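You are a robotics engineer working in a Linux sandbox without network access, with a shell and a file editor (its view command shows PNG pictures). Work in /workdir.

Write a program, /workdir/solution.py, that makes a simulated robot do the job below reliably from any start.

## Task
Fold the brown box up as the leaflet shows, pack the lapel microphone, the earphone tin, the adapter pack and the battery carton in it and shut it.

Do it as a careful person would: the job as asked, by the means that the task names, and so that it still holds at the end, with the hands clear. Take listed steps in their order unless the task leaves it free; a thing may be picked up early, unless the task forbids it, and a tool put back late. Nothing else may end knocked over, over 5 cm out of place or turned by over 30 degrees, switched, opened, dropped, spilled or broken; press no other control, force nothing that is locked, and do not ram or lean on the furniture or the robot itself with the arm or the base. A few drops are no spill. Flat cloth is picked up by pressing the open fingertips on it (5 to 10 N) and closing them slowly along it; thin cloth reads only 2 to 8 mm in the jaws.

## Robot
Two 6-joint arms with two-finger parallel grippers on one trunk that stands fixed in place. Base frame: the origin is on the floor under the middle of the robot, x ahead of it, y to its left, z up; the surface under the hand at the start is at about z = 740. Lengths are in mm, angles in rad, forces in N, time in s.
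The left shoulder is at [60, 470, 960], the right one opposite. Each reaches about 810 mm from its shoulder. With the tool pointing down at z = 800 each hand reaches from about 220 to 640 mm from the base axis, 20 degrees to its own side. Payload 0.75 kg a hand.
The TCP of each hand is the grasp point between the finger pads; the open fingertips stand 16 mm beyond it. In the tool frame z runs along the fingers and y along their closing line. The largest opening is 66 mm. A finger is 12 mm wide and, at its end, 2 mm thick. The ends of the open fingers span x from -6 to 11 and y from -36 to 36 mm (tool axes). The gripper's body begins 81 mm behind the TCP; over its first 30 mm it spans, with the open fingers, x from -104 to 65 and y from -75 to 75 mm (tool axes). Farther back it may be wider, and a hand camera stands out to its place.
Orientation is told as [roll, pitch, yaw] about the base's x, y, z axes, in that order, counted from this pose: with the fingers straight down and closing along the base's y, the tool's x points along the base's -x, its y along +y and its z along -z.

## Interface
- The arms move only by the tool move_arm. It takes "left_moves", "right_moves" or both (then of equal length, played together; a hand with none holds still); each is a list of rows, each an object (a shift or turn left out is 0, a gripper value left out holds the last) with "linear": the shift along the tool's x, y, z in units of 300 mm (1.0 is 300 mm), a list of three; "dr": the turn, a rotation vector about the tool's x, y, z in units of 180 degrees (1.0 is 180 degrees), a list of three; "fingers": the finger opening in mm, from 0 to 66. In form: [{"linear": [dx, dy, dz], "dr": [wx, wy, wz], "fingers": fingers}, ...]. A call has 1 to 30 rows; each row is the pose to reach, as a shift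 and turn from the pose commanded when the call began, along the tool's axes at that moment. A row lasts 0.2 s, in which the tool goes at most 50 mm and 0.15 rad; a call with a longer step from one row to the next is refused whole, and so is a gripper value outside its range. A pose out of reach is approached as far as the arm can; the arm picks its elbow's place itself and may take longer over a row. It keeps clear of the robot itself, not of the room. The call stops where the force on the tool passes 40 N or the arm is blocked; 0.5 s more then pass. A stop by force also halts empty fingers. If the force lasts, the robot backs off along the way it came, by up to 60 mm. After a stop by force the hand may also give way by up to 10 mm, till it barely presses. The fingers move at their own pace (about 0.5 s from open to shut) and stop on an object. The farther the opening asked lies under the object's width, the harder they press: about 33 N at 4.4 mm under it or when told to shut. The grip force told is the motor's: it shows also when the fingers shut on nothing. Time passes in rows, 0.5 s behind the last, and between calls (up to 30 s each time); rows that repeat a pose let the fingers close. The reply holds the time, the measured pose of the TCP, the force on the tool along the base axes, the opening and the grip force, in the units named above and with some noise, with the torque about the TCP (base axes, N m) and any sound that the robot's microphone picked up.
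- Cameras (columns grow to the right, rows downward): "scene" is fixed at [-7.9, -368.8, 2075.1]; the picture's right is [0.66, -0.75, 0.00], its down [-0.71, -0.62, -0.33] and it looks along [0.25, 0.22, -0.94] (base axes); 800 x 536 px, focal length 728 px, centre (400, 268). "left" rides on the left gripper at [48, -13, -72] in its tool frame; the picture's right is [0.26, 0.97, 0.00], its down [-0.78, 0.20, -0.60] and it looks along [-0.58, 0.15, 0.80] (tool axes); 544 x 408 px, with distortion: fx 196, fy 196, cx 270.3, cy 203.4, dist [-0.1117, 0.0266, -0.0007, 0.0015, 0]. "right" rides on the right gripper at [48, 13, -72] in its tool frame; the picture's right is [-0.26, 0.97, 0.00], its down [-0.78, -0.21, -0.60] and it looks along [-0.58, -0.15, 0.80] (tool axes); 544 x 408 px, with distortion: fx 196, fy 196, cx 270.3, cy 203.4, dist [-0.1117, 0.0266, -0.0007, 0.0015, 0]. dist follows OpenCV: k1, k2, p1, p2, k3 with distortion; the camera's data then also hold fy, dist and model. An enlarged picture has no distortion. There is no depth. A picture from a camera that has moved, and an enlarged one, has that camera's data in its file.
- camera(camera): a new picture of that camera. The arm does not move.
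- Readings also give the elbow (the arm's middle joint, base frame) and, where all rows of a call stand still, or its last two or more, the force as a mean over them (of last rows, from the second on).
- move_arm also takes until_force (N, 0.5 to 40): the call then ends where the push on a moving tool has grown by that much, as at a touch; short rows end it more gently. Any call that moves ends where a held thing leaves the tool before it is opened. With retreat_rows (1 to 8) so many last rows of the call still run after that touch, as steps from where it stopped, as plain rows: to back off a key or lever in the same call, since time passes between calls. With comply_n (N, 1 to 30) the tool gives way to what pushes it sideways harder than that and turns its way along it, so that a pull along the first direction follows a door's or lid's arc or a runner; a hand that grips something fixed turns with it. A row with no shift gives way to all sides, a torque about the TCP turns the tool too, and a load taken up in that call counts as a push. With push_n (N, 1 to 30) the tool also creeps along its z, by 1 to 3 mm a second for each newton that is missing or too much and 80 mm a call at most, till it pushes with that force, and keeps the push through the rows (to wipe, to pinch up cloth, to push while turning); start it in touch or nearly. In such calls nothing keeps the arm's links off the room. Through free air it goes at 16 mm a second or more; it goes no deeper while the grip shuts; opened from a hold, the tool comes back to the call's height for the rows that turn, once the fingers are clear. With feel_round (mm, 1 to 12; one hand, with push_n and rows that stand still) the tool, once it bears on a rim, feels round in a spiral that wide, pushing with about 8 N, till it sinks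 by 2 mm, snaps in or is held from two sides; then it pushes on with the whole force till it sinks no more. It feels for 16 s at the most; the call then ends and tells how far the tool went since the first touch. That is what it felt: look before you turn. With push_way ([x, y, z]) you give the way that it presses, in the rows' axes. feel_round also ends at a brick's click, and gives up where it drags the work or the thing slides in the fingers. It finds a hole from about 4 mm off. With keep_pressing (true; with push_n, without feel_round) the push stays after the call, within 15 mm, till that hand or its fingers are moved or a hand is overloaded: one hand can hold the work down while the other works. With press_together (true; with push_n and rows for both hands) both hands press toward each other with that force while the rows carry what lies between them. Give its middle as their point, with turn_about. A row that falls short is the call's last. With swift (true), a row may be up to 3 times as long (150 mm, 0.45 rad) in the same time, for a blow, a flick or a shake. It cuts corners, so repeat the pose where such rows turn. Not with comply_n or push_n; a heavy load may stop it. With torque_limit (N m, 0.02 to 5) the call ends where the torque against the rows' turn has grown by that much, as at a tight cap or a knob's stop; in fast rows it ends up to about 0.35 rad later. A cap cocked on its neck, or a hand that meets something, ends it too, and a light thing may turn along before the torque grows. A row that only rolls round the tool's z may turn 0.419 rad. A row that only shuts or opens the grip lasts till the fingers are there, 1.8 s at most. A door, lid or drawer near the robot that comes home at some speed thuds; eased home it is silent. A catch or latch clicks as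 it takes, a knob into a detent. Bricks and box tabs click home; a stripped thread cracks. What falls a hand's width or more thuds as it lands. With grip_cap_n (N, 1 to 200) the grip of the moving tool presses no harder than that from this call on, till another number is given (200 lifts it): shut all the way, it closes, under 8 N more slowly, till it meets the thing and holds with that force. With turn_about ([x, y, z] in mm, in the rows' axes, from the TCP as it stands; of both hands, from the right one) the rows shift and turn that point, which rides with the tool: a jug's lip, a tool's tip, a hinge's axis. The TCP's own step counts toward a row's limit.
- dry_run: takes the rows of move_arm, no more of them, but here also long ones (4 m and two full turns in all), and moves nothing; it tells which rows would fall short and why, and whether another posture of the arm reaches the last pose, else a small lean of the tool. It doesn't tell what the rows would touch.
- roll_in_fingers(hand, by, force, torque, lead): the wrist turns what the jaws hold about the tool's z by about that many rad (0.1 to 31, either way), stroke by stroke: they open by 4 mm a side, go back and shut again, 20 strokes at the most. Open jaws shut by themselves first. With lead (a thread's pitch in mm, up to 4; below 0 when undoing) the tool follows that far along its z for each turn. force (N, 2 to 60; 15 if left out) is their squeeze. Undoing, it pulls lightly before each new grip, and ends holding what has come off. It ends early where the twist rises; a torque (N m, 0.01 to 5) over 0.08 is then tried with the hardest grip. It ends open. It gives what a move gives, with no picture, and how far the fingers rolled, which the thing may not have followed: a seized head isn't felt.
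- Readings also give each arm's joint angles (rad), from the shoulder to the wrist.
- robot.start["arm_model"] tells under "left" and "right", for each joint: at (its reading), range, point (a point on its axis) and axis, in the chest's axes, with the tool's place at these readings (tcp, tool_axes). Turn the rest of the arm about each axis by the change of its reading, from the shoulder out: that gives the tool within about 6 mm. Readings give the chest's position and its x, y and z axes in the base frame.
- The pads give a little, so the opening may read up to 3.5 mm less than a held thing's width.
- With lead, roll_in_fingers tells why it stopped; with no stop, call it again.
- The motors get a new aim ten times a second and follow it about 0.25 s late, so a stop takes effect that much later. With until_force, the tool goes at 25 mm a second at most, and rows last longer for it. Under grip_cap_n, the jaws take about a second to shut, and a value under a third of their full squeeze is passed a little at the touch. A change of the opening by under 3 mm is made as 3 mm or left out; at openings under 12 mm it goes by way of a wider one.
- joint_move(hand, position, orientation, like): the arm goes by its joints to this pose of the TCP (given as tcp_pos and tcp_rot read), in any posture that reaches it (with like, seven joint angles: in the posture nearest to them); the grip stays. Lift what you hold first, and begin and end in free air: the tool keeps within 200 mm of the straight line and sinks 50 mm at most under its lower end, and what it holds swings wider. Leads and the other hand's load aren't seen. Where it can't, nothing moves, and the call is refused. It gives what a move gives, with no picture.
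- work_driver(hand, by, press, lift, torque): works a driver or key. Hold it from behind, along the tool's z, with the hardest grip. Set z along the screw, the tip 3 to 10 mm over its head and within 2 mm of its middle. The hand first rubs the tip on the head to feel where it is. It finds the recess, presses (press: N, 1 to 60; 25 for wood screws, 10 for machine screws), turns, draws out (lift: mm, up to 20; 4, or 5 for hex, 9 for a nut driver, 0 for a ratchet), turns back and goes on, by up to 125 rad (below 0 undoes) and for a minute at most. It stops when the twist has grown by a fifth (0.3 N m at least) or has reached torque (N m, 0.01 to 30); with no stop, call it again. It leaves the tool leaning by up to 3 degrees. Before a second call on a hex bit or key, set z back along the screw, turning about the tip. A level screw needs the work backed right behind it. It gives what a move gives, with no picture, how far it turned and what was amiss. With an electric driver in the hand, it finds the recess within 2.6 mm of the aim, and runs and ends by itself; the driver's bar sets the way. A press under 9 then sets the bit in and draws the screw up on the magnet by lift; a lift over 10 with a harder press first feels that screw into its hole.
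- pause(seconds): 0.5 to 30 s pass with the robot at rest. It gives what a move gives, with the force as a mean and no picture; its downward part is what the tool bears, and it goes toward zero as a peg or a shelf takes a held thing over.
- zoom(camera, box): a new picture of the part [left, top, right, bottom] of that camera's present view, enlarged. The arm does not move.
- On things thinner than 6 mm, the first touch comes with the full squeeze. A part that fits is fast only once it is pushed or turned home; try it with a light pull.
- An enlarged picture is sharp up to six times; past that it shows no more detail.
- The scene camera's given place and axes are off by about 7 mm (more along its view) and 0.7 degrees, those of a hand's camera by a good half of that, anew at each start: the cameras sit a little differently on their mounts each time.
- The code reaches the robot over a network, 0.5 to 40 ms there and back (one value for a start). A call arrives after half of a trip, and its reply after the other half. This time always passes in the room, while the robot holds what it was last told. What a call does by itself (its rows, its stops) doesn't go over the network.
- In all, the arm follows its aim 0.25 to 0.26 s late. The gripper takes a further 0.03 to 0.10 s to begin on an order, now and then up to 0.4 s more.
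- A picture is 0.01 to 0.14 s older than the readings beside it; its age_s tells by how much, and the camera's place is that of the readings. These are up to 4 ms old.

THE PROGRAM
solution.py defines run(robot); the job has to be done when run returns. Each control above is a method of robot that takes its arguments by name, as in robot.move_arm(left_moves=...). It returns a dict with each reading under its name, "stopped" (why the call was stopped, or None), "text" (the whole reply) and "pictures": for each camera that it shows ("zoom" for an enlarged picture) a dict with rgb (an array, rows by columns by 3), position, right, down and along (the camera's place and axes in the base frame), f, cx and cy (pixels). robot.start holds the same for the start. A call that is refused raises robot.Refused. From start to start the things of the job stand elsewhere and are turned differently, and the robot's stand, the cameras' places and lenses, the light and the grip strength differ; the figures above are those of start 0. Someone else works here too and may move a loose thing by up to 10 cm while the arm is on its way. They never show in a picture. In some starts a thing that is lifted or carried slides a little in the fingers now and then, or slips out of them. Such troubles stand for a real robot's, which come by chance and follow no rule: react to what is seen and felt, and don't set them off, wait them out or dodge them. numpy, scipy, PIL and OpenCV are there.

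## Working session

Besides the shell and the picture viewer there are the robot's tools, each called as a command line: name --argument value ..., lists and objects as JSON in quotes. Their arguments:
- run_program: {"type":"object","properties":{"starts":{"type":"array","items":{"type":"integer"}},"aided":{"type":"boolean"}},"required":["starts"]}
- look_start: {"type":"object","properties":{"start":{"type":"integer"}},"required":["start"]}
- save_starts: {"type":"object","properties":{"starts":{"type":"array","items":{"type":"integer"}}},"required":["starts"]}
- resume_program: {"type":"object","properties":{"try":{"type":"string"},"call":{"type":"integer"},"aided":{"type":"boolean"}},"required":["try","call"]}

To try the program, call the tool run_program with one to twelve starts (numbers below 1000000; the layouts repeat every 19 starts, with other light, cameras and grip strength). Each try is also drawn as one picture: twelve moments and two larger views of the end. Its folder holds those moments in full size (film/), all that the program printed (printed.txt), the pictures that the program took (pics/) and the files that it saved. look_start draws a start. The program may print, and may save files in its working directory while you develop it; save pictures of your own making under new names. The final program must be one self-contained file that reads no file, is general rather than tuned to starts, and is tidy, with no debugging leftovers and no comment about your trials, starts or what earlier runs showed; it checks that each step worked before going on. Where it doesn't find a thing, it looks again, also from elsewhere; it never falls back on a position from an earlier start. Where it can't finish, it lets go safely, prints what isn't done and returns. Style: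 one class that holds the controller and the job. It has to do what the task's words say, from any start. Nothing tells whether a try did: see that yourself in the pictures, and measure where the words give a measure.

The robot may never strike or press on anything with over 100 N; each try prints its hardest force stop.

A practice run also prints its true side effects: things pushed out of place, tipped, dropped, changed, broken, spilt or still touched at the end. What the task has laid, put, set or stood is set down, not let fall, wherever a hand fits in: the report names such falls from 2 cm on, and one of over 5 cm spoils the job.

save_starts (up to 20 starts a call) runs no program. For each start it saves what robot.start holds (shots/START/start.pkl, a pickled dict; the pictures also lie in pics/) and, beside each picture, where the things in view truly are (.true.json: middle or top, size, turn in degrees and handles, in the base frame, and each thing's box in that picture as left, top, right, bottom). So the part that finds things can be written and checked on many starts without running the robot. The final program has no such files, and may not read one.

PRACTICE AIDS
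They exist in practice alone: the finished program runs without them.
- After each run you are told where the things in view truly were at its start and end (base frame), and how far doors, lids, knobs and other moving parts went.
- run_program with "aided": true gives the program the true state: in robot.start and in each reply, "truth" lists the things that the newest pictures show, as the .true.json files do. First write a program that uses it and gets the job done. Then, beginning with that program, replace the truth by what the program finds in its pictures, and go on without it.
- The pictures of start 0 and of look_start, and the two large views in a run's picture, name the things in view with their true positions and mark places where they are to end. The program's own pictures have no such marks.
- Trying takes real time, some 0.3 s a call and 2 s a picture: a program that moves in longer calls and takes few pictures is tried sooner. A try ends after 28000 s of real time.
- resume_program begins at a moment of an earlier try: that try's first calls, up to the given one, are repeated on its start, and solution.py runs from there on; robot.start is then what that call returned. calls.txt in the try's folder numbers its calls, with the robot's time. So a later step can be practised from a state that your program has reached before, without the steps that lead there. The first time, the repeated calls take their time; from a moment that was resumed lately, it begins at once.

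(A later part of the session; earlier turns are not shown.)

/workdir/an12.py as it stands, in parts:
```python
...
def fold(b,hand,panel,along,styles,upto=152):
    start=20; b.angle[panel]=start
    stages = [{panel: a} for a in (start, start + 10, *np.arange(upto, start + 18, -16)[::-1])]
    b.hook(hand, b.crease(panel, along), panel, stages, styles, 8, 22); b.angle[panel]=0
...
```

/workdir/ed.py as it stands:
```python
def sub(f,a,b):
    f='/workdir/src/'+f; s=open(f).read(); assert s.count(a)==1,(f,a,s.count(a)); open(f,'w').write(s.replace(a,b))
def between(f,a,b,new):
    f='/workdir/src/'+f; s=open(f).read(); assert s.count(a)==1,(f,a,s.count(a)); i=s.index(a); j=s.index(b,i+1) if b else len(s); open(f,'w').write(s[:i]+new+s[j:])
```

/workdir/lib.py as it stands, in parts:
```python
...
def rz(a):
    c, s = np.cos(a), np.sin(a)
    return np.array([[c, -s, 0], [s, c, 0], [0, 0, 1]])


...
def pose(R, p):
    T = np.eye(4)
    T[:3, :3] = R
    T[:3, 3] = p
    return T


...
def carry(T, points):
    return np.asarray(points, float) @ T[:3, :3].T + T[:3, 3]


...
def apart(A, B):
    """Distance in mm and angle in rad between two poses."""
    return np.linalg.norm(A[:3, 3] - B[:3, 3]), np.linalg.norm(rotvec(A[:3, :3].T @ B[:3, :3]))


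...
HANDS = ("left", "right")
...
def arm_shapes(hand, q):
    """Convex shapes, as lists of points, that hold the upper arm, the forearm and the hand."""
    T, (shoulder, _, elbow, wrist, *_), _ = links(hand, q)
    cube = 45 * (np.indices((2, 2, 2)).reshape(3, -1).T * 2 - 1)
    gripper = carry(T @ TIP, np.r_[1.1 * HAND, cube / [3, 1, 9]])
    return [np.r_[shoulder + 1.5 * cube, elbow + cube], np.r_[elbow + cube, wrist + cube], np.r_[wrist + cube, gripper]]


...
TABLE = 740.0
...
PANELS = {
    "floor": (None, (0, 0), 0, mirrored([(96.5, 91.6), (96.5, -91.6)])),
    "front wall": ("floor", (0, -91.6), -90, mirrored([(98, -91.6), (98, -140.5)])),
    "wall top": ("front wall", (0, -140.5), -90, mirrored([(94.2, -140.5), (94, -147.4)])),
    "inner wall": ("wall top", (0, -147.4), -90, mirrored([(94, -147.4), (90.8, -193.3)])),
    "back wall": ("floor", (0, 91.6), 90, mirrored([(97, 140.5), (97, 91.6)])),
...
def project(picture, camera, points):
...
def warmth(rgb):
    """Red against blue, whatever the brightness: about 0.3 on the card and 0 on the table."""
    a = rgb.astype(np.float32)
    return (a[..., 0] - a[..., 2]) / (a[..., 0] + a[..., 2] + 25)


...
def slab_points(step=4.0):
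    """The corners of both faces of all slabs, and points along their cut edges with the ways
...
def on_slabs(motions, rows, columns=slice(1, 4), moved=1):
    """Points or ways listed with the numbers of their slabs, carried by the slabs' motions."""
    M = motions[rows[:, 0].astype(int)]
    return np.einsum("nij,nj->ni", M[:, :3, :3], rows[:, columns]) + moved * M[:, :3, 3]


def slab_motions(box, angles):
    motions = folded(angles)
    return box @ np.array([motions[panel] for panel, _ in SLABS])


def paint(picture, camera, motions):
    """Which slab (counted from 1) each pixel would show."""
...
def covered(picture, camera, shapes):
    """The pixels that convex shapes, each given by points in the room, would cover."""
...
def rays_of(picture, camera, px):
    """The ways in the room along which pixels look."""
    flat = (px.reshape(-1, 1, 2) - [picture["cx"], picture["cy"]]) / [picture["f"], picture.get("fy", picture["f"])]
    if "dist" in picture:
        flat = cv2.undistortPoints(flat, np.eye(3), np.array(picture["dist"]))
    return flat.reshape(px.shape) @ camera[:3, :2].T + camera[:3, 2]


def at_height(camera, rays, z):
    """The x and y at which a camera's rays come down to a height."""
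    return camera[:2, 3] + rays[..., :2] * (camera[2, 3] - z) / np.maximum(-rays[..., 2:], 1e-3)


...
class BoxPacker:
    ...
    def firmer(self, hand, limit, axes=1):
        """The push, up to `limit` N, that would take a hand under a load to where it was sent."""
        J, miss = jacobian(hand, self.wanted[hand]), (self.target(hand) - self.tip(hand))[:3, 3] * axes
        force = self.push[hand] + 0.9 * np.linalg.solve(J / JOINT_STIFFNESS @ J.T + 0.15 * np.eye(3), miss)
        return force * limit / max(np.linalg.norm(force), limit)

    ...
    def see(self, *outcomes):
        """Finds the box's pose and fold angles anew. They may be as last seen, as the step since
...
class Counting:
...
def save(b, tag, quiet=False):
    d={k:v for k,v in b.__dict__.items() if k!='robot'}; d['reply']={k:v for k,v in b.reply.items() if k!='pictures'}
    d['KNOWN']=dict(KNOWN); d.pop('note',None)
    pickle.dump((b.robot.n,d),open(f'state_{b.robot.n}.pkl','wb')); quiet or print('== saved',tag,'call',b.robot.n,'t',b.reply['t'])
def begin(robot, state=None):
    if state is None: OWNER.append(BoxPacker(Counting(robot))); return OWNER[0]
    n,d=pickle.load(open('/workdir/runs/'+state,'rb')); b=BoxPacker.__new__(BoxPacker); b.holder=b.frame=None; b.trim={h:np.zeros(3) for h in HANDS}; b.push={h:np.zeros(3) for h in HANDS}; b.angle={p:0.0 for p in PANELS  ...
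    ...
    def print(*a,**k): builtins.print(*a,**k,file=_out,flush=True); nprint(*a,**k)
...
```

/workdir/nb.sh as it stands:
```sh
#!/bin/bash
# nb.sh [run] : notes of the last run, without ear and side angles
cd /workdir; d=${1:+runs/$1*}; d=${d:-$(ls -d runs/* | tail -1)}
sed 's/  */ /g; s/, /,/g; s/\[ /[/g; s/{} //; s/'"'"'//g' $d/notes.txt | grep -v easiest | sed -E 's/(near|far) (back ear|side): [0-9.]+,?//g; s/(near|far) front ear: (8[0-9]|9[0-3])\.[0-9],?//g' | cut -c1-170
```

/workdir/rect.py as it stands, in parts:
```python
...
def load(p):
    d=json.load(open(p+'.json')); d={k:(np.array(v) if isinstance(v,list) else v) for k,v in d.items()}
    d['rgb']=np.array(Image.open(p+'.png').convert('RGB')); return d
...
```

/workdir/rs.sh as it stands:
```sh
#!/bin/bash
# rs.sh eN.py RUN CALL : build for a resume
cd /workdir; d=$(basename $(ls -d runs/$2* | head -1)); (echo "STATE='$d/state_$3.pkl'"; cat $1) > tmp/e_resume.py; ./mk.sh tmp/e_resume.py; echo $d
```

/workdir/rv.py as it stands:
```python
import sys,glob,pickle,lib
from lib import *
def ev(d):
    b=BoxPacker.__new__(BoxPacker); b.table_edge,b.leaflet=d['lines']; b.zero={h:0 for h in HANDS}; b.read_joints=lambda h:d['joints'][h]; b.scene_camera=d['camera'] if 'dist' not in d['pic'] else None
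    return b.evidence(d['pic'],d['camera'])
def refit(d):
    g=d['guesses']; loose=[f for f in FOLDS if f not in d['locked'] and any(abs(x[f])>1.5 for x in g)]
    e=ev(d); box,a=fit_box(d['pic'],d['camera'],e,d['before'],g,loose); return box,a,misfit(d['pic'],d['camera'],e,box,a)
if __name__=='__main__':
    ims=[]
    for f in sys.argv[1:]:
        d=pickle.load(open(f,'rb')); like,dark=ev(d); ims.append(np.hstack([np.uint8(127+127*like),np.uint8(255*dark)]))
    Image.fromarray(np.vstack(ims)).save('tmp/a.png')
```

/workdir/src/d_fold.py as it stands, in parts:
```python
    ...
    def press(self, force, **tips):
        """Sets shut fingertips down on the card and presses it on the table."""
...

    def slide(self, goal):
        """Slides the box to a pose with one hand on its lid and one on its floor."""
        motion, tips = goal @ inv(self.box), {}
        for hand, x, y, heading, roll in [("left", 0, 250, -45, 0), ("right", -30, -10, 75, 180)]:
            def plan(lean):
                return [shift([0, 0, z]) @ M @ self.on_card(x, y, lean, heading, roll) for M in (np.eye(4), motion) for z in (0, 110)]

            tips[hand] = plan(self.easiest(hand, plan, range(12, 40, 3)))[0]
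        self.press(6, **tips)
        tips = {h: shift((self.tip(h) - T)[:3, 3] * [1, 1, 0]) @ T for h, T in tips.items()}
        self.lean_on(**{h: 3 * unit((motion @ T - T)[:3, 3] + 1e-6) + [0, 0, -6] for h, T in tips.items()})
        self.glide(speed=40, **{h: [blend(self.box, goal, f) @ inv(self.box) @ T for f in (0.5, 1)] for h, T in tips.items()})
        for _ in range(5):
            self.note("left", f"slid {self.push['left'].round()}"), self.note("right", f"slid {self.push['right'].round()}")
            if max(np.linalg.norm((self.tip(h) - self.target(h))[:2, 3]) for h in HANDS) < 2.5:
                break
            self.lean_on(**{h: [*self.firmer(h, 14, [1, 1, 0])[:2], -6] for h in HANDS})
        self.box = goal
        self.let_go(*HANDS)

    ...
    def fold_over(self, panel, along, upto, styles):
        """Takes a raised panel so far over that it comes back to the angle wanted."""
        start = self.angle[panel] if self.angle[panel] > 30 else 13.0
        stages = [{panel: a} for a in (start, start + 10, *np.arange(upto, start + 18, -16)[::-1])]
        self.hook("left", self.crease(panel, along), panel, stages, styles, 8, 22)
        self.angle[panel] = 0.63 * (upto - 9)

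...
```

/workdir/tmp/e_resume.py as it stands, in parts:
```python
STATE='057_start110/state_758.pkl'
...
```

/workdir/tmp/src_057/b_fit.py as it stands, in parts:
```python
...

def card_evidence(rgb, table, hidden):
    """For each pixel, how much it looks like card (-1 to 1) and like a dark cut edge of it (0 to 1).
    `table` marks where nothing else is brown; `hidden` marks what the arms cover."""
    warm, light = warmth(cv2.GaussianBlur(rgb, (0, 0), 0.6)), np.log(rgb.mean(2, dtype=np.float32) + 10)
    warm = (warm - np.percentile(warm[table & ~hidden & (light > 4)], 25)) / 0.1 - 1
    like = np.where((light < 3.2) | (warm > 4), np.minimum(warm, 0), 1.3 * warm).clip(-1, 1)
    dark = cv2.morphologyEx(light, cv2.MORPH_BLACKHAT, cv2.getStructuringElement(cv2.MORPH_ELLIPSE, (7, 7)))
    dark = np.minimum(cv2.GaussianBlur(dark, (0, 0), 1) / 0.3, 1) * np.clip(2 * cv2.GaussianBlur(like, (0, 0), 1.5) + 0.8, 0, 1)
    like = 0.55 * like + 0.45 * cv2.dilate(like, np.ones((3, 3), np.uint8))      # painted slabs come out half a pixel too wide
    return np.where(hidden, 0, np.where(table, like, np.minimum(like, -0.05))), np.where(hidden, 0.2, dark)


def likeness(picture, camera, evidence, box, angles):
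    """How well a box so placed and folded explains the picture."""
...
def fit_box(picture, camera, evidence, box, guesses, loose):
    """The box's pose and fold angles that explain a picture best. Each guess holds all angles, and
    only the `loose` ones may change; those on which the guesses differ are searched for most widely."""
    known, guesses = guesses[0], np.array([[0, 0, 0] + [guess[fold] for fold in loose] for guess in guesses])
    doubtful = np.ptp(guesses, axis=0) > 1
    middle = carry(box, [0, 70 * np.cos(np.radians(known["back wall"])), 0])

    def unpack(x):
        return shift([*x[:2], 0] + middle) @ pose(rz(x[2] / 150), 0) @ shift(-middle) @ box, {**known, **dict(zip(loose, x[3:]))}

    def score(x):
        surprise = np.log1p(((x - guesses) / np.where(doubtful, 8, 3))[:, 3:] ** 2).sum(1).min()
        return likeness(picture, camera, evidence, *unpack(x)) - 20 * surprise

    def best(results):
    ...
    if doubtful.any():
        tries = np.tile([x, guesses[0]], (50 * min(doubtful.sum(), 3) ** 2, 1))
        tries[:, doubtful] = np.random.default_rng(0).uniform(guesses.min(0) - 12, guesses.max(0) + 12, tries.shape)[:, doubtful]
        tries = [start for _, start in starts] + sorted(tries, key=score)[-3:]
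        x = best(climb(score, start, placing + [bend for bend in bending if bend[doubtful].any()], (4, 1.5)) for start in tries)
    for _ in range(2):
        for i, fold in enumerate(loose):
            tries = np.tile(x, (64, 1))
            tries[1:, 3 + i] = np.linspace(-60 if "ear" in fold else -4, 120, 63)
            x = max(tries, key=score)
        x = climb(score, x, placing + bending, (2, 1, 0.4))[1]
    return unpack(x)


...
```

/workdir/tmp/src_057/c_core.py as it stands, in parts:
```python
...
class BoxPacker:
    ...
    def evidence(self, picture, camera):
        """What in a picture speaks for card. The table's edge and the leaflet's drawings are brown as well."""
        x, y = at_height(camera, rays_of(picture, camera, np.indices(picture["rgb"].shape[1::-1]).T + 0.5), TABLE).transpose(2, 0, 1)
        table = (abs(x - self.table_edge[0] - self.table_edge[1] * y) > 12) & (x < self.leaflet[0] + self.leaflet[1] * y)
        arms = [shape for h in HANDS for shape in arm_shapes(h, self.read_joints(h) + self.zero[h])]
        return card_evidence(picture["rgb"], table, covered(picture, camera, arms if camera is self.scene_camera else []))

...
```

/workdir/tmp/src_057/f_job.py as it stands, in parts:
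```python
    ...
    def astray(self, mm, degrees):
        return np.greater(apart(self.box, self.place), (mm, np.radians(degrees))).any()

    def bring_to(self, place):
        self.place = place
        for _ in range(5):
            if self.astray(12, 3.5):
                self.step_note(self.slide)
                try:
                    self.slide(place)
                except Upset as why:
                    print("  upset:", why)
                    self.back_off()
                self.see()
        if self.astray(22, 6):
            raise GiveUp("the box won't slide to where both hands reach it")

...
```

View /workdir/tmp/a.png

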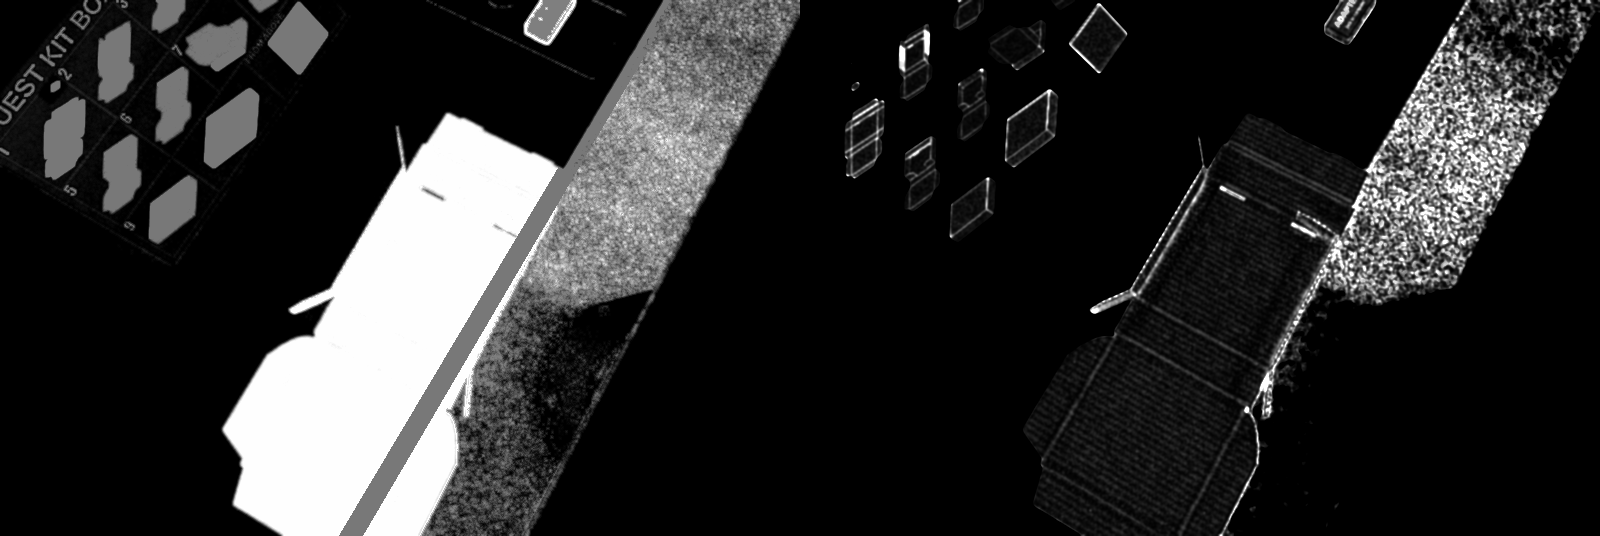

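```bash
cd /workdir && cat > an15.py <<'Q'
from rv import *
for run in sorted(glob.glob('runs/05[567]_*')+glob.glob('runs/064_*')):
    fs=sorted(glob.glob(run+'/w_*fold_side_far.pkl'))
    if not fs: continue
    d=pickle.load(open(fs[0],'rb')); pic,cam=d['pic'],d['camera']; edge,leaf=d['lines']
    x,y=at_height(cam,rays_of(pic,cam,np.indices(pic['rgb'].shape[1::-1]).T+0.5),TABLE).transpose(2,0,1)
    hid=covered(pic,cam,[s for h in HANDS for s in arm_shapes(h,d['joints'][h])])
    out=x-edge[0]-edge[1]*y; tab=(out>12)&(x<leaf[0]+leaf[1]*y)&~hid
    rgb=pic['rgb']; warm=warmth(cv2.GaussianBlur(rgb,(0,0),0.6)); light=np.log(rgb.mean(2)+10)
    warm=(warm-np.percentile(warm[tab&(light>4)],25))/0.1-1
    sh=(paint(pic,cam,slab_motions(d['box'],d['angle']))>0).astype(np.uint8)
    fl=(out<-12)&(out>-120)&(cv2.dilate(sh,np.ones((15,15),np.uint8))==0)&~hid; card=(cv2.erode(sh,np.ones((3,3),np.uint8))>0)&(out<-12)&~hid
    P=lambda a,q:np.percentile(a,q).round(1) if a.size else None
    print(run[5:],round(edge[0]),'floor',P(warm[fl],[50,90,99]),P(light[fl],[50,99]),'card',card.sum(),P(warm[card],[5,25,50]),P(light[card],[5,50]))
Q
python3 an15.py
```

```text
055_start0 202 floor [-1.3 -1.1 -0.9] [3.6 3.9] card 0 None None
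055_start12 342 floor [-0.5 -0.1  0.2] [2.9 4.4] card 9663 [0.7 0.8 0.9] [4.2 4.7]
056_start101 242 floor [-0.7 -0.2  0.2] [2.9 3.9] card 0 None None
056_start102 244 floor [-0.8 -0.2  0.1] [3.6 4.1] card 0 None None
056_start103 300 floor [-0.6 -0.1  0.3] [2.9 4.1] card 1070 [0.4 0.7 0.9] [4.5 4.6]
056_start104 236 floor [-1.4 -0.6 -0.1] [3.7 4.4] card 0 None None
056_start105 200 floor [-1.3 -1.1 -1. ] [3.7 3.9] card 0 None None
056_start106 246 floor [-0.3  0.1  0.3] [3.  3.7] card 0 None None
056_start107 338 floor [-0.4  0.   0.3] [3.  4.1] card 9072 [0.6 0.8 0.9] [4.3 4.7]
056_start9 246 floor [-0.9 -0.2  0.2] [3.6 4.3] card 0 None None
057_start104 238 floor [-1.4 -0.5 -0. ] [3.8 4.2] card 0 None None
057_start105 200 floor [-1.4 -1.1 -1. ] [3.8 3.9] card 0 None None
057_start108 222 floor [-1.3 -1.2 -1. ] [3.9 4.1] card 0 None None
057_start109 246 floor [-1.  -0.3  0.1] [3.6 4.1] card 0 None None
057_start110 246 floor [-1.  -0.2  0.2] [3.5 3.8] card 0 None None
057_start111 244 floor [-0.4  0.   0.3] [3.1 4.3] card 0 None None
057_start112 292 floor [-0.5 -0.   0.3] [2.9 4. ] card 2876 [0.5 0.8 0.9] [4.7 4.7]
057_start113 242 floor [-0.2  0.2  0.5] [3. 4.] card 0 None None
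064_start114 202 floor [-1.4 -1.2 -1.1] [3.5 3.8] card 0 None None
064_start115 248 floor [-1.2 -0.2  0.1] [3.7 4.1] card 0 None None
064_start116 244 floor [-0.6 -0.1  0.3] [3.1 4.1] card 0 None None
064_start117 346 floor [-0.2  0.2  0.4] [3.5 4.1] card 8092 [0.7 0.9 0.9] [4.  4.6]
064_start118 250 floor [-0.5 -0.1  0.3] [2.9 4. ] card 0 None None
064_start119 242 floor [-1.1 -0.   0.2] [3.9 4.1] card 0 None None
064_start120 246 floor [-0.9 -0.   0.3] [3.8 4.3] card 0 None None
064_start121 242 floor [-0.6 -0.3  0. ] [3.5 4.1] card 0 None None
064_start122 298 floor [-0.5 -0.1  0.2] [3.  4.1] card 1106 [0.6 0.9 0.9] [4.6 4.7]
064_start123 246 floor [-0.4  0.   0.3] [3.1 4.3] card 0 None None
```

```bash
cd /workdir && cat > an16.py <<'Q'
from rv import *
from multiprocessing import Pool
def one(f):
    d=pickle.load(open(f,'rb'))
    if 'true' not in d: return None
    box,a,m=refit(d); B,T=d['true']
    return f[5:],{k:(round(a[k]),round(v)) for k,v in T.items() if abs(v-a[k])>9 and k not in d['locked']},round(m,2),round(apart(box,B)[0],1),np.mean([min(abs(v-a[k]),10) for k,v in T.items() if abs(v)>2 and k not in d['locked']] or [0])
fs=[f for r in sys.argv[1:] for f in sorted(glob.glob(f'runs/{r}*/w_*.pkl'))]
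with Pool(2) as p: R=[r for r in p.map(one,fs) if r]
for r in R:
    if r[1] or r[2]>0.03 or r[3]>4: print(*r[:4])
print(len(R),'mean angle err',np.mean([r[4] for r in R]).round(2),'pos',np.mean([r[3] for r in R]).round(2),'misfit',np.mean([r[2] for r in R]).round(3))
Q
export OMP_NUM_THREADS=1 OPENBLAS_NUM_THREADS=1
time python3 an16.py 055_start12 056_start107 064_start117 057_start112 | cut -c1-150
python3 - <<'Q'
from ed import *
sub('b_fit.py','def card_evidence(rgb, table, hidden):','def card_evidence(rgb, plain, ground, hidden):')
sub('b_fit.py','''`table` marks where nothing else is brown; `hidden` marks what the arms cover."""''','''`plain` marks where nothing else is as brown, `ground` the brownish floor of the room among
    that, and `hidden` what the arms cover."""''')
sub('b_fit.py','''    warm = (warm - np.percentile(warm[table & ~hidden & (light > 4)], 25)) / 0.1 - 1
''','''    warm = (warm - np.percentile(warm[plain & ~hidden & (light > 4)], 25)) / 0.1 - 1
    warm = np.where(ground, 1.8 * (warm - 0.4), warm)
''')
sub('b_fit.py','np.where(table, like,','np.where(plain, like,')
sub('c_core.py','''        table = (abs(x - self.table_edge[0] - self.table_edge[1] * y) > 12) & (x < self.leaflet[0] + self.leaflet[1] * y)
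''','''        inward = x - self.table_edge[0] - self.table_edge[1] * y
        plain = (abs(inward) > 12) & (x < self.leaflet[0] + self.leaflet[1] * y)
''')
sub('c_core.py','card_evidence(picture["rgb"], table, covered','card_evidence(picture["rgb"], plain, inward < -12, covered')
Q
./mk.sh e15.py; echo NEW; python3 an16.py 055_start12 056_start107 064_start117 057_start112 | cut -c1-150
```

```text
056_start107/w_393_fold_front_roll_front_wall.pkl {'wall top': (55, 79), 'inner wall': (25, 100)} 0.0 0.3
056_start107/w_505_prise_rim_flap_14.pkl {'flap': (22, 12)} 0.0 1.3
056_start107/w_537_fold_rim_far_wing.pkl {'flap': (27, 12)} 0.0 1.9
056_start107/w_571_fold_rim_near_wing.pkl {'flap': (27, 12)} 0.0 1.8
064_start117/w_229_turn_ear_in_near_front.pkl {'near front ear': (-2, 85)} 0.0 1.3
064_start117/w_255_turn_ear_in_near_front.pkl {'near front ear': (-5, 86)} 0.0 0.9
064_start117/w_281_turn_ear_in_near_front.pkl {'near front ear': (-5, 86)} 0.0 0.9
064_start117/w_307_turn_ear_in_near_front.pkl {'near front ear': (-5, 86)} 0.01 0.9
057_start112/w_108_prise_side_far_14.pkl {'far side': (0, 12)} 0.0 1.1
104 mean angle err 1.46 pos 0.95 misfit 0.0
NEW
056_start107/w_393_fold_front_roll_front_wall.pkl {'wall top': (60, 79)} 0.0 0.6
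056_start107/w_478_prise_rim_far_wing_14.pkl {'far wing': (6, 19)} 0.0 1.6
056_start107/w_505_prise_rim_flap_14.pkl {'flap': (25, 12)} 0.0 1.7
056_start107/w_537_fold_rim_far_wing.pkl {'flap': (23, 12)} 0.0 1.4
056_start107/w_571_fold_rim_near_wing.pkl {'flap': (27, 12)} 0.0 1.8
064_start117/w_255_turn_ear_in_near_front.pkl {'near front ear': (-2, 86)} 0.0 1.0
064_start117/w_281_turn_ear_in_near_front.pkl {'near front ear': (0, 86)} 0.0 0.9
064_start117/w_307_turn_ear_in_near_front.pkl {'near front ear': (0, 86)} 0.0 0.9
057_start112/w_108_prise_side_far_14.pkl {'far side': (0, 12)} 0.0 1.1
104 mean angle err 1.46 pos 0.97 misfit 0.0
real	0m40.992s
user	1m19.746s
sys	0m0.817s
```

```bash
cd /workdir && python3 - <<'Q'
from ed import *
sub('b_fit.py','np.where(hidden, 0.2, dark)','np.where(hidden, 0.2, np.where(plain, dark, np.minimum(dark, 0.25)))')
Q
./mk.sh e15.py; export OMP_NUM_THREADS=1 OPENBLAS_NUM_THREADS=1; python3 an16.py 055_start12 056_start107 064_start117 057_start112 064_start122 056_start103 | cut -c1-150
cat > an17.py <<'Q'
from rv import *
# margin of the evidence between an ear folded in and the best rival angle
for f in sorted(glob.glob('runs/0[56][45-7]_*/w_*turn_ear_in*.pkl')):
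    d=pickle.load(open(f,'rb'))
    if 'true' not in d: continue
    w=f[:-4].split('_'); ear=f'{w[-2]} {w[-1]} ear'; B,T=d['true']
    if T.get(ear,0)<70: continue
    e=ev(d); A={**d['angle'],**T}; s=lambda a:likeness(d['pic'],d['camera'],e,B,{**A,ear:a})
    good=max(s(a) for a in range(78,96,2)); bad=max((s(a),a) for a in range(-60,66,2))
    if good-bad[0]<60: print(f[5:],round(good-bad[0]),bad[1])
Q
python3 an17.py
```

```text
056_start107/w_393_fold_front_roll_front_wall.pkl {'wall top': (56, 79), 'inner wall': (25, 100)} 0.0 0.6
056_start107/w_478_prise_rim_far_wing_14.pkl {'far wing': (6, 19)} 0.0 1.6
056_start107/w_505_prise_rim_flap_14.pkl {'flap': (25, 12)} 0.0 1.7
056_start107/w_537_fold_rim_far_wing.pkl {'flap': (25, 12)} 0.0 1.9
056_start107/w_571_fold_rim_near_wing.pkl {'flap': (27, 12)} 0.0 1.8
064_start117/w_255_turn_ear_in_near_front.pkl {'near front ear': (-2, 86)} 0.0 1.0
064_start117/w_281_turn_ear_in_near_front.pkl {'near front ear': (-1, 86)} 0.0 0.9
064_start117/w_307_turn_ear_in_near_front.pkl {'near front ear': (-1, 86)} 0.0 0.9
057_start112/w_108_prise_side_far_14.pkl {'far side': (0, 12)} 0.0 1.1
064_start122/w_465_prise_rim_far_wing_14.pkl {'far wing': (0, 12)} 0.0 0.8
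056_start103/w_079_prise_side_near_14.pkl {'near side': (-54, 14)} 0.01 0.4
056_start103/w_452_prise_rim_far_wing_14.pkl {'far wing': (0, 12)} 0.0 0.7
163 mean angle err 1.4 pos 0.85 misfit 0.0
056_start9/w_285_turn_ear_in_near_back.pkl 12 14
057_start104/w_264_turn_ear_in_near_front.pkl 2 50
057_start104/w_316_turn_ear_in_near_back.pkl 1 20
057_start108/w_248_turn_ear_in_near_back.pkl 37 36
064_start117/w_229_turn_ear_in_near_front.pkl -12 -6
064_start117/w_255_turn_ear_in_near_front.pkl -40 -6
064_start117/w_281_turn_ear_in_near_front.pkl -34 -4
064_start117/w_307_turn_ear_in_near_front.pkl -39 -6
```

```bash
cd /workdir && cat > an18.py <<'Q'
from rv import *
rows=[]
for f in sys.argv[1:]:
    d=pickle.load(open(f,'rb')); w=f[:-4].split('_'); ear=f'{w[-2]} {w[-1]} ear'; B,T=d['true']; like,dark=ev(d)
    A={**d['angle'],**T}; c=project(d['pic'],d['camera'],carry(B,[[-85,-88 if 'front' in ear else 88,25]]))[0].astype(int); r=60
    crop=lambda im:cv2.resize(im[c[1]-r:c[1]+r,c[0]-r:c[0]+r],None,fx=3,fy=3,interpolation=cv2.INTER_NEAREST)
    g=lambda a:np.dstack([np.uint8(a.clip(0,255))]*3)
    ov=crop(np.uint8((d['pic']['rgb']*1.5).clip(0,255))); raw=ov.copy()
    for a,col in ((86,(0,255,0)),(-4,(255,0,0))):
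        M=slab_motions(B,{**A,ear:a}); cuts=slab_points()[1]; cuts=cuts[cuts[:,0]==list(PANELS).index(ear)]
        for p in project(d['pic'],d['camera'],on_slabs(M,cuts)): cv2.circle(ov,tuple(np.int32((p-c+r)*3)),1,col,-1)
    rows.append(np.hstack([raw,ov,crop(g(127+127*like)),crop(g(255*dark))]))
Image.fromarray(np.vstack(rows)).save('tmp/a.png')
Q
python3 an18.py runs/064_start117/w_255* runs/057_start104/w_264*
```

```text
(no output)
```

View /workdir/tmp/a.png

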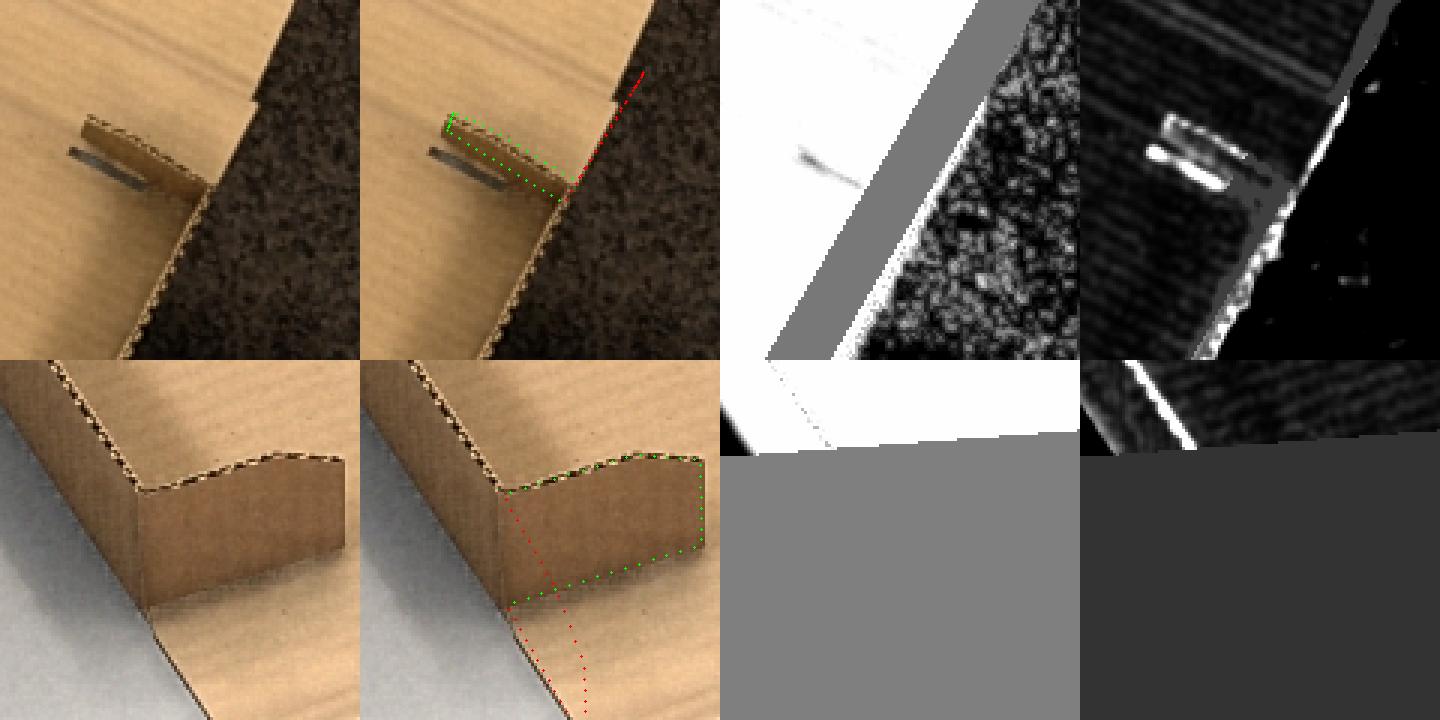

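```bash
cd /workdir && python3 - <<'Q'
from ed import *
sub('b_fit.py','np.where(hidden, 0.2, np.where(plain, dark, np.minimum(dark, 0.25)))','np.where(hidden, 0.2, dark)')
sub('b_fit.py','''        surprise = np.log1p(((x - guesses) / np.where(doubtful, 8, 3))[:, 3:] ** 2).sum(1).min()
        return likeness(picture, camera, evidence, *unpack(x)) - 20 * surprise
''','''        surprise = np.log1p(((x - guesses) / np.where(doubtful, 8, 3))[:, 3:] ** 2).sum(1) + 4 * (np.arange(len(guesses)) > 0)
        return likeness(picture, camera, evidence, *unpack(x)) - 20 * surprise.min() if (x[3:] >= least).all() else -np.inf
''')
sub('b_fit.py','''    middle = carry(box, [0, 70 *''','''    least = np.array([-70 if "ear" in fold else -4 for fold in loose])
    middle = carry(box, [0, 70 *''')
sub('b_fit.py','np.linspace(-60 if "ear" in fold else -4, 120, 63)','np.linspace(least[i], 120, 63)')
sub('b_fit.py','''Each guess holds all angles, and
    only the `loose` ones may change; those on which the guesses differ are searched for most widely."""''','''Each guess holds all angles, and
    the first is the likeliest. Only the `loose` angles may change; those on which the guesses differ
    are searched for most widely."""''')
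Q
./mk.sh e15.py; export OMP_NUM_THREADS=1 OPENBLAS_NUM_THREADS=1; sed -i 's/abs(v-a\[k\])>9/abs(v-a[k])>13/' an16.py; sed -i "s/g=d\['guesses'\];/g=[{k:max(v,-70 if 'ear' in k else -4) for k,v in x.items()} for x in d['guesses']];/" rv.py; time python3 an16.py 055 056 057 064 | cut -c1-170
```

```text
056_start101/w_389_fold_front_raise_front_wall.pkl {'inner wall': (15, 30)} 0.0 0.8
056_start104/w_200_turn_ear_in_near_front.pkl {'near front ear': (-38, 9), 'far back ear': (-19, -34)} 0.21 10.6
056_start104/w_201_turn_ear_in_near_front.pkl {'near front ear': (-38, 9)} 0.22 10.1
056_start104/w_202_turn_ear_in_near_front.pkl {'near side': (130, 114), 'near front ear': (-38, 9)} 0.09 7.5
056_start104/w_203_turn_ear_in_near_front.pkl {'near back ear': (-15, -43), 'near front ear': (-38, 9)} 0.2 6.9
056_start104/w_207_turn_ear_in_near_front.pkl {'near side': (94, 64), 'near front ear': (-38, 29)} 0.05 957.3
056_start105/w_421_prise_front_14.pkl {'front wall': (28, 5), 'inner wall': (24, 58)} 0.05 1.0
056_start105/w_422_prise_front_14.pkl {'front wall': (29, 5), 'inner wall': (22, 58)} 0.06 1.1
056_start105/w_423_prise_front_14.pkl {'front wall': (29, 5), 'inner wall': (22, 58)} 0.03 1.0
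056_start106/w_614_prise_rim_far_wing_16.pkl {'far wing': (0, 16)} 0.0 1.5
056_start107/w_505_prise_rim_flap_14.pkl {'flap': (25, 12)} 0.0 1.7
056_start107/w_571_fold_rim_near_wing.pkl {'flap': (27, 12)} 0.0 1.8
056_start9/w_387_prise_front_18.pkl {'inner wall': (0, 15)} 0.0 0.4
057_start104/w_101_prise_side_far_14.pkl {'far side': (0, 13)} 0.0 2.5
057_start104/w_179_fold_side_near.pkl {'near front ear': (-38, -6)} 0.0 0.5
057_start104/w_531_prise_rim_far_wing_14.pkl {'far wing': (0, 14)} 0.01 0.4
057_start105/w_880_shut.pkl {'near wing': (-70, 90)} 0.0 2.2
057_start111/w_566_fold_rim_far_wing.pkl {'flap': (29, 15)} 0.0 1.3
057_start111/w_602_fold_rim_near_wing.pkl {'flap': (29, 15)} 0.0 1.4
057_start113/w_374_fold_front_roll_front_wall.pkl {'wall top': (79, 57), 'inner wall': (27, 54)} 0.0 0.2
064_start117/w_307_turn_ear_in_near_front.pkl {'near front ear': (-1, 86)} 0.0 0.9
064_start118/w_499_prise_rim_flap_14.pkl {'flap': (29, 14)} 0.0 1.0
064_start118/w_535_fold_rim_far_wing.pkl {'flap': (29, 14)} 0.0 1.1
064_start119/w_106_prise_side_far_14.pkl {'far side': (0, 13)} 0.0 0.2
064_start119/w_505_prise_rim_far_wing_14.pkl {'far wing': (0, 14)} 0.0 0.3
064_start123/w_106_prise_side_far_14.pkl {'far side': (0, 14)} 0.0 0.6
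064_start123/w_560_prise_rim_far_wing_16.pkl {'far wing': (0, 13)} 0.0 0.6
837 mean angle err 1.19 pos 1.89 misfit 0.001
real	6m41.369s
user	12m58.036s
sys	0m7.506s
```

```bash
cd /workdir && python3 - <<'Q'
from ed import *
sub('b_fit.py','-70 if "ear" in fold else -4','-70 if fold.endswith(" ear") else -4')
sub('d_fold.py','if self.angle[panel] > 30 else 13.0','if self.angle[panel] > 36 else 13.0')
Q
sed -i "s/if 'ear' in k else/if k.endswith(' ear') else/" rv.py; grep -n '"ear"' src/*.py; grep -E "^SEE" runs/064_start121/out.txt | cut -c1-62 | sed 's/{.*//' | head -24 | paste - - ; grep -E "slid " runs/064_start121/notes.txt | sed 's/  */ /g; s/, /,/g; s/\[ /[/g; s/{.*} //' | sed -n '1,4p;19,26p'; ./notes.sh 395 404 064_start114 | cut -c1-160;  ./notes.sh 545 552 064_start123 | cut -c1-330; grep -h STOP runs/064_start1{14,23}/out.txt | cut -c160-
```

```text
SEE 34 flat [421.  41.] 13.5 	SEE 52 slide [437.  91.] 7.3 
SEE 67 slide [433.  93.] 5.7 	SEE 82 slide [433.  95.] 4.7 
SEE 98 slide [433.  95.] 3.6 	SEE 114 slide [433.  92.] 2.3 
SEE 139 prise_side_near_14 [434.  93.] 2.1 	SEE 166 prise_side_far_14 [431.  94.] 4.8 
SEE 193 prise_side_far_16 [426.  93.] 8.1 	SEE 207 slide [430.  95.] 8.2 
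SEE 220 slide [431.  96.] 7.6 	SEE 234 slide [431.  92.] 6.5 
SEE 249 slide [433.  95.] 5.7 	SEE 264 slide [433.  95.] 4.7 
SEE 298 fold_side_near [435.  96.] 4.6 	SEE 332 fold_side_far [432. 100.] 6.9 
SEE 348 slide [433.  93.] 5.3 	SEE 366 slide [431.  94.] 3.8 
SEE 381 slide [433.  94.] 3.1 	SEE 405 turn_ear_in_near_front [434.  95.] 3.2 
SEE 431 turn_ear_in_far_front [435.  94.] 3.2 	SEE 457 turn_ear_in_near_back [436.  96.] 3.2 
SEE 483 turn_ear_in_far_back [437.  97.] 3.2 	SEE 511 prise_front_14 [439.  96.] 3.2 
 [42] l slid [2. 2. -6.] [21,246,2] e [-2 -1 -2] w0 g18 box [30 41] -5.7
 [42] r slid [0. 3. -6.] [-30,-4,5] e [9 -7 0] w0 g18 box [30 41] -5.7
 [43] l slid [4. 2. -6.] [21,246,2] e [-1 1 -2] w0 g18 box [30 42] -5.9
 [43] r slid [-1. 4. -6.] [-30,-4,5] e [9 -5 -1] w0 g18 box [30 42] -5.9
 [77] l slid [5. -0. -6.] [17,239,4] e [1 0 0] w0 g17 box [1 1] -1.1
 [77] r slid [-3. 0. -6.] [-30,-7,5] e [1 -1 0] w0 g18 box [1 1] -1.1
 [91] l slid [3. -1. -6.] [9,236,3] e [-3 -2 -1] w0 g17 box [2 0] -1.1
 [91] r slid [-3. -2. -6.] [-32,-6,5] e [3 -1 0] w0 g18 box [2 0] -1.1
 [92] l slid [5. 0. -6.] [12,239,3] e [1 0 -1] w0 g18 box [1 0] -1.3
 [92] r slid [-4. -3. -6.] [-32,-7,5] e [2 -1 0] w0 g18 box [1 0] -1.3
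 [93] l slid [4. 0. -6.] [13,239,3] e [1 0 -1] w0 g18 box [1 0] -1.3
 [93] r slid [-4. -3. -6.] [-32,-6,5] e [1 -2 0] w0 g18 box [1 0] -1.3
 [399] r shut [0.5,0.8,25.3] [-7,0,1] [53,1,-1] e [-2 0 0] w60 g16 box [0 -1] -0.2
 [400] r rolled [-14.4,-18.0,31.3] [0,3,5] [45,1,27] e [6 -4 -1] w50 g17 {near front ear: 89.7,wall top: 13.2,inner wall: 19.7} box [0 -1] -0.2
 [401] r clinched [0,2,5] [45,0,27] e [6 -4 -1] w51 g23 {wall top: 11.6,inner wall: 21.9} box [0 -1] -0.0
STOP 403 stopped in row 1 (right hand): the force on the tool passed its limit at 44 N (the readings are from after the stop); the commanded pose is now the mea
 upset: stopped in row 1 (right hand): the force on the tool passed its limit at 44 N (the readings are from after the stop); the commanded pose is now the meas
 [550] l shut [-4.2,4.8,24.6] [-14,1,1] [40,1,-1] e [-3 0 0] w54 g14 box [1 -1] -0.4
STOP 551 stopped in row 8 (right hand): the force on the tool passed its limit at 40 N (the readings are from after the stop); the commanded pose is now the measured one (left,[31,51,67,-3,59,-61],[-8.5,5.7,3.0],[105.0,2
 upset: stopped in row 8 (right hand): the force on the tool passed its limit at 40 N (the readings are from after the stop); the commanded pose is now the measured one
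asured one ('left', [31, 36, 108, 71, 28, -109], [-1.7, 1.8, 5.0], [-9.0, 42.0, 5.0]) ('right', [59, 60, 56, -38, 78, 71], [1.8, 4.4, 3.9], [3.0, -165.0, 20.0])
asured one ('left', [31, 51, 67, -3, 59, -61], [-8.5, 5.7, 3.0], [105.0, 246.0, 8.0]) ('right', [41, 42, 95, 51, 27, 92], [-2.0, -2.5, 2.1], [-19.0, -3.0, 6.0])
```

```bash
cd /workdir && for d in runs/064* runs/057*; do python3 - $d <<'Q'
import sys,re
prev=None; out=[]
for l in open(sys.argv[1]+'/out.txt'):
    m=re.match(r'SEE (\d+) (\S+) \[\s*(\S+)\s+(\S+)\s*\] (\S+)',l)
    if m:
        cur=(round(float(m[3])),round(float(m[4])),round(float(m[5])))
        if m[2]=='slide': out.append((f'{prev}>' if last!='slide' else '>')+f'{cur}')
        prev=cur; last=m[2]
print(sys.argv[1][-3:],' '.join(out[:7]).replace(', ',','))
Q
done
```

```text
114 (402,-12,16)>(439,85,7) >(436,91,3) (434,94,7)>(433,96,2) (445,107,2)>(430,96,2) (436,97,1)>(433,-29,0) >(430,-55,0)
115 (443,46,-9)>(434,88,-3) (436,93,1)>(436,-30,0) >(430,-55,0) (431,-50,4)>(433,-55,1)
116 (433,50,1)>(436,84,2) (448,87,3)>(438,-32,0) >(433,-50,0) (422,-54,-5)>(424,-54,-3)
117 (487,39,-11)>(431,89,-5) >(430,89,-4) >(431,91,-3)
118 (449,29,-2)>(438,84,0) (436,91,6)>(437,89,2) (439,88,2)>(436,-35,0) >(432,-50,0) (425,-53,-4)>(431,-55,-3)
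119 (454,41,6)>(439,86,2) (430,85,9)>(439,88,3) (446,92,5)>(437,-39,1) >(431,-58,0)
120 (466,-11,-10)>(436,88,-4) >(429,90,-3) (427,97,5)>(434,-32,1) >(432,-51,0)
121 (421,41,14)>(437,91,7) >(433,93,6) >(433,95,5) >(433,95,4) >(433,92,2) (426,93,8)>(430,95,8) >(431,96,8)
122 (466,4,-4)>(439,85,0) (442,93,6)>(437,-32,1) >(431,-55,0) (435,-50,4)>(433,-56,2)
123 (477,34,6)>(438,90,2) (430,89,9)>(439,93,3) (445,102,6)>(439,89,2) (440,91,2)>(434,-34,0) >(429,-58,0) (431,-54,4)>(433,-55,1)
104 (475,35,6)>(435,91,1) (428,93,8)>(437,91,2) (453,98,0)>(435,-43,-1) >(428,-57,0)
105 (469,4,6)>(442,81,2) >(436,90,1) (427,96,8)>(440,91,2) (451,92,3)>(436,-42,1) >(431,-55,0)
108 (377,29,-8)>(426,84,-2)
109 (425,28,-7)>(434,84,-2) (435,92,4)>(433,-41,1) >(430,-57,0) (418,-62,-7)>(425,-54,-2) (420,-56,-6)>(426,-53,-2)
110 (469,0,1)>(444,81,1) >(431,95,0) (434,99,4)>(435,-35,0) >(430,-56,0)
111 (408,-7,0)>(436,84,1) (431,88,7)>(436,89,1) (452,96,2)>(436,-43,0) >(428,-58,0)
112 (436,42,-3)>(435,89,0) (429,98,8)>(437,92,3) (442,99,4)>(435,-33,0) >(431,-50,0)
113 (448,61,-3)>(430,91,-1) (433,97,4)>(431,-37,0) >(430,-54,0)
```

```bash
cd /workdir && python3 - <<'Q'
from ed import *
sub('d_fold.py','''    def slide(self, goal):
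        """Slides the box to a pose with one hand on its lid and one on its floor."""''','''    def slide(self, goal, weight):
        """Slides the box to a pose with one hand on its lid and one on its floor, each pressing with `weight` N."""''')
sub('d_fold.py','self.press(6, **tips)','self.press(weight, **tips)')
sub('d_fold.py','+ 1e-6) + [0, 0, -6] for h','+ 1e-6) + [0, 0, -weight] for h')
sub('d_fold.py','[*self.firmer(h, 14, [1, 1, 0])[:2], -6]','[*self.firmer(h, weight + 8, [1, 1, 0])[:2], -weight]')
sub('f_job.py','''        for _ in range(5):
            if self.astray(12, 3.5):''','''        for weight in (6, 9, 12, 14, 14, 14):
            if self.astray(12, 3.5):''')
sub('f_job.py','self.slide(place)','self.slide(place, weight)')
Q
cat > e20.py <<'Q'
def run(robot):
    b=begin(robot,STATE)
    for w,yaw in ((10,0),(10,8),(14,0),(6,8),(6,0)):
        print('weight',w,'goal',yaw); b.slide(b.place@pose(rz(np.radians(yaw)),0),w); b.see()
Q
./rs.sh e20.py 064_start121 193
```

```text
064_start121
```

resume_program --try "064_start121" --call 193 --aided true

```text
start 121: the program ran to its end; ended at 453 s after 84 calls; force stops 0; side effects: none; picture: runs/065_start121/film.png
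truly, at the start (base frame, mm): brown box middle [424.0, 43.0, 741.0], turned 14.0 degrees; lapel microphone middle [542.0, -299.0, 754.0], turned -96.0 degrees; brown box inside top [423.0, 45.0, 743.0], turned 14.0 degrees; earphone tin middle [462.0, -286.0, 754.0], turned -99.0 degrees; adapter pack middle [388.0, -274.0, 754.0], turned -102.0 degrees; battery carton middle [322.0, -263.0, 753.0], turned -95.0 degrees; brown box left side middle [306.0, 15.0, 741.0], turned to 0.0 degrees (shut 90.0, open 0.0); brown box left front ear middle [334.0, -99.0, 741.0], turned to -0.0 degrees (shut 90.0, open 0.0); brown box front wall middle [451.0, -70.0, 741.0], turned to -0.0 degrees (shut 90.0, open 0.0); brown box left back ear middle [279.0, 127.0, 741.0], turned to 0.0 degrees (shut 90.0, open 0.0); brown box wall top middle [458.0, -97.0, 741.0], turned to -0.0 degrees (shut 90.0, open 0.0); brown box back wall middle [396.0, 156.0, 741.0], turned to -0.0 degrees (shut 90.0, open 0.0); brown box inner wall middle [464.0, -123.0, 741.0], turned to 0.0 degrees (shut 90.0, open 0.0); goods tray middle [435.0, -282.0, 745.0], turned -99.0 degrees; brown box right side middle [541.0, 72.0, 741.0], turned to 0.0 degrees (shut 90.0, open 0.0); brown box right front ear middle [569.0, -42.0, 741.0], turned to -0.0 degrees (shut 90.0, open 0.0)
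truly, at the end (base frame, mm): brown box middle [436.0, 96.0, 741.0], turned 3.0 degrees; lapel microphone middle [542.0, -299.0, 754.0], turned -96.0 degrees; brown box inside top [436.0, 98.0, 743.0], turned 3.0 degrees; earphone tin middle [462.0, -286.0, 754.0], turned -99.0 degrees; adapter pack middle [388.0, -274.0, 754.0], turned -102.0 degrees; battery carton middle [322.0, -263.0, 753.0], turned -95.0 degrees; brown box lid flap middle [415.0, 429.0, 742.0], turned to 0.2 degrees (shut 90.0, open 0.0); brown box left lid wing middle [311.0, 319.0, 742.0], turned to 0.3 degrees (shut 90.0, open 0.0); brown box lid middle [422.0, 323.0, 741.0], turned to -0.0 degrees (shut 90.0, open 0.0); goods tray middle [435.0, -282.0, 745.0], turned -99.0 degrees; brown box right lid wing middle [533.0, 333.0, 742.0], turned to 0.2 degrees (shut 90.0, open 0.0); brown box left back ear middle [309.0, 204.0, 747.0], turned to 0.1 degrees (shut 90.0, open 0.0); brown box back wall middle [429.0, 212.0, 741.0], turned to -0.0 degrees (shut 90.0, open 0.0)
truly, parts that move: brown box left side turns from 90 (shut) to 0 (open) degrees: 0 at the start, 0 to 30.9 on the way, 13.2 at the end; brown box left front ear turns from 90 (shut) to 0 (open) degrees: -0 at the start, -0 to -0 on the way, -0 at the end; brown box front wall turns from 90 (shut) to 0 (open) degrees: -0 at the start, -0.1 to 0.1 on the way, 0.1 at the end; brown box left back ear turns from 90 (shut) to 0 (open) degrees: 0 at the start, 0 to 0.2 on the way, 0.1 at the end; brown box wall top turns from 90 (shut) to 0 (open) degrees: -0 at the start, -0 to 0.6 on the way, 0.5 at the end; brown box back wall turns from 90 (shut) to 0 (open) degrees: -0 at the start, -0 to 0.2 on the way, -0 at the end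; brown box inner wall turns from 90 (shut) to 0 (open) degrees: 0 at the start, 0 to 0 on the way, -0 at the end; brown box right side turns from 90 (shut) to 0 (open) degrees: 0 at the start, 0 to 33.7 on the way, 14.9 at the end
```

```bash
cd /workdir && ./nb.sh | sed 's/{.*//' | awk '/weight|SEE|STOP/{if(l)print l; if(r)print r; l=r=""; print} / l slid/{l=$0} / r slid/{r=$0}'
```

```text
weight 10 goal 0
 [205] l slid [0. -0. -10.] [17,244,2] e [3 1 -2] w0 g19 box [9 -4] -3.5
 [205] r slid [1. 5. -10.] [-29,-5,5] e [5 -4 0] w0 g18 box [9 -4] -3.5
SEE 211 slide [434. 90.] 4.6 
weight 10 goal 8
 [223] l slid [8. -1. -10.] [-12,241,4] e [-1 -1 0] w0 g19 box [-2 2] 1.1
 [223] r slid [3. 8. -10.] [-32,-7,5] e [-2 -1 0] w0 g18 box [-2 2] 1.1
SEE 227 slide [432. 92.] 5.7 
weight 14 goal 0
 [240] l slid [5. 2. -14.] [8,242,2] e [3 0 -2] w0 g18 box [3 -1] -3.5
 [240] r slid [-0. 11. -14.] [-32,-3,5] e [1 -1 0] w0 g18 box [3 -1] -3.5
SEE 246 slide [434. 91.] 2.3 
weight 6 goal 8
 [258] l slid [7. -0. -6.] [-22,243,4] e [0 0 0] w0 g19 box [-3 -1] 1.3
 [258] r slid [1. 2. -6.] [-30,-7,5] e [-2 -1 0] w0 g18 box [-3 -1] 1.3
SEE 262 slide [432. 90.] 3.6 
weight 6 goal 0
 [272] l slid [5. 0. -6.] [10,239,3] e [1 -1 -1] w0 g19 box [2 3] -0.5
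 [272] r slid [-3. 1. -6.] [-30,-6,5] e [2 -1 0] w0 g18 box [2 3] -0.5
SEE 277 slide [433. 94.] 3.2 
```

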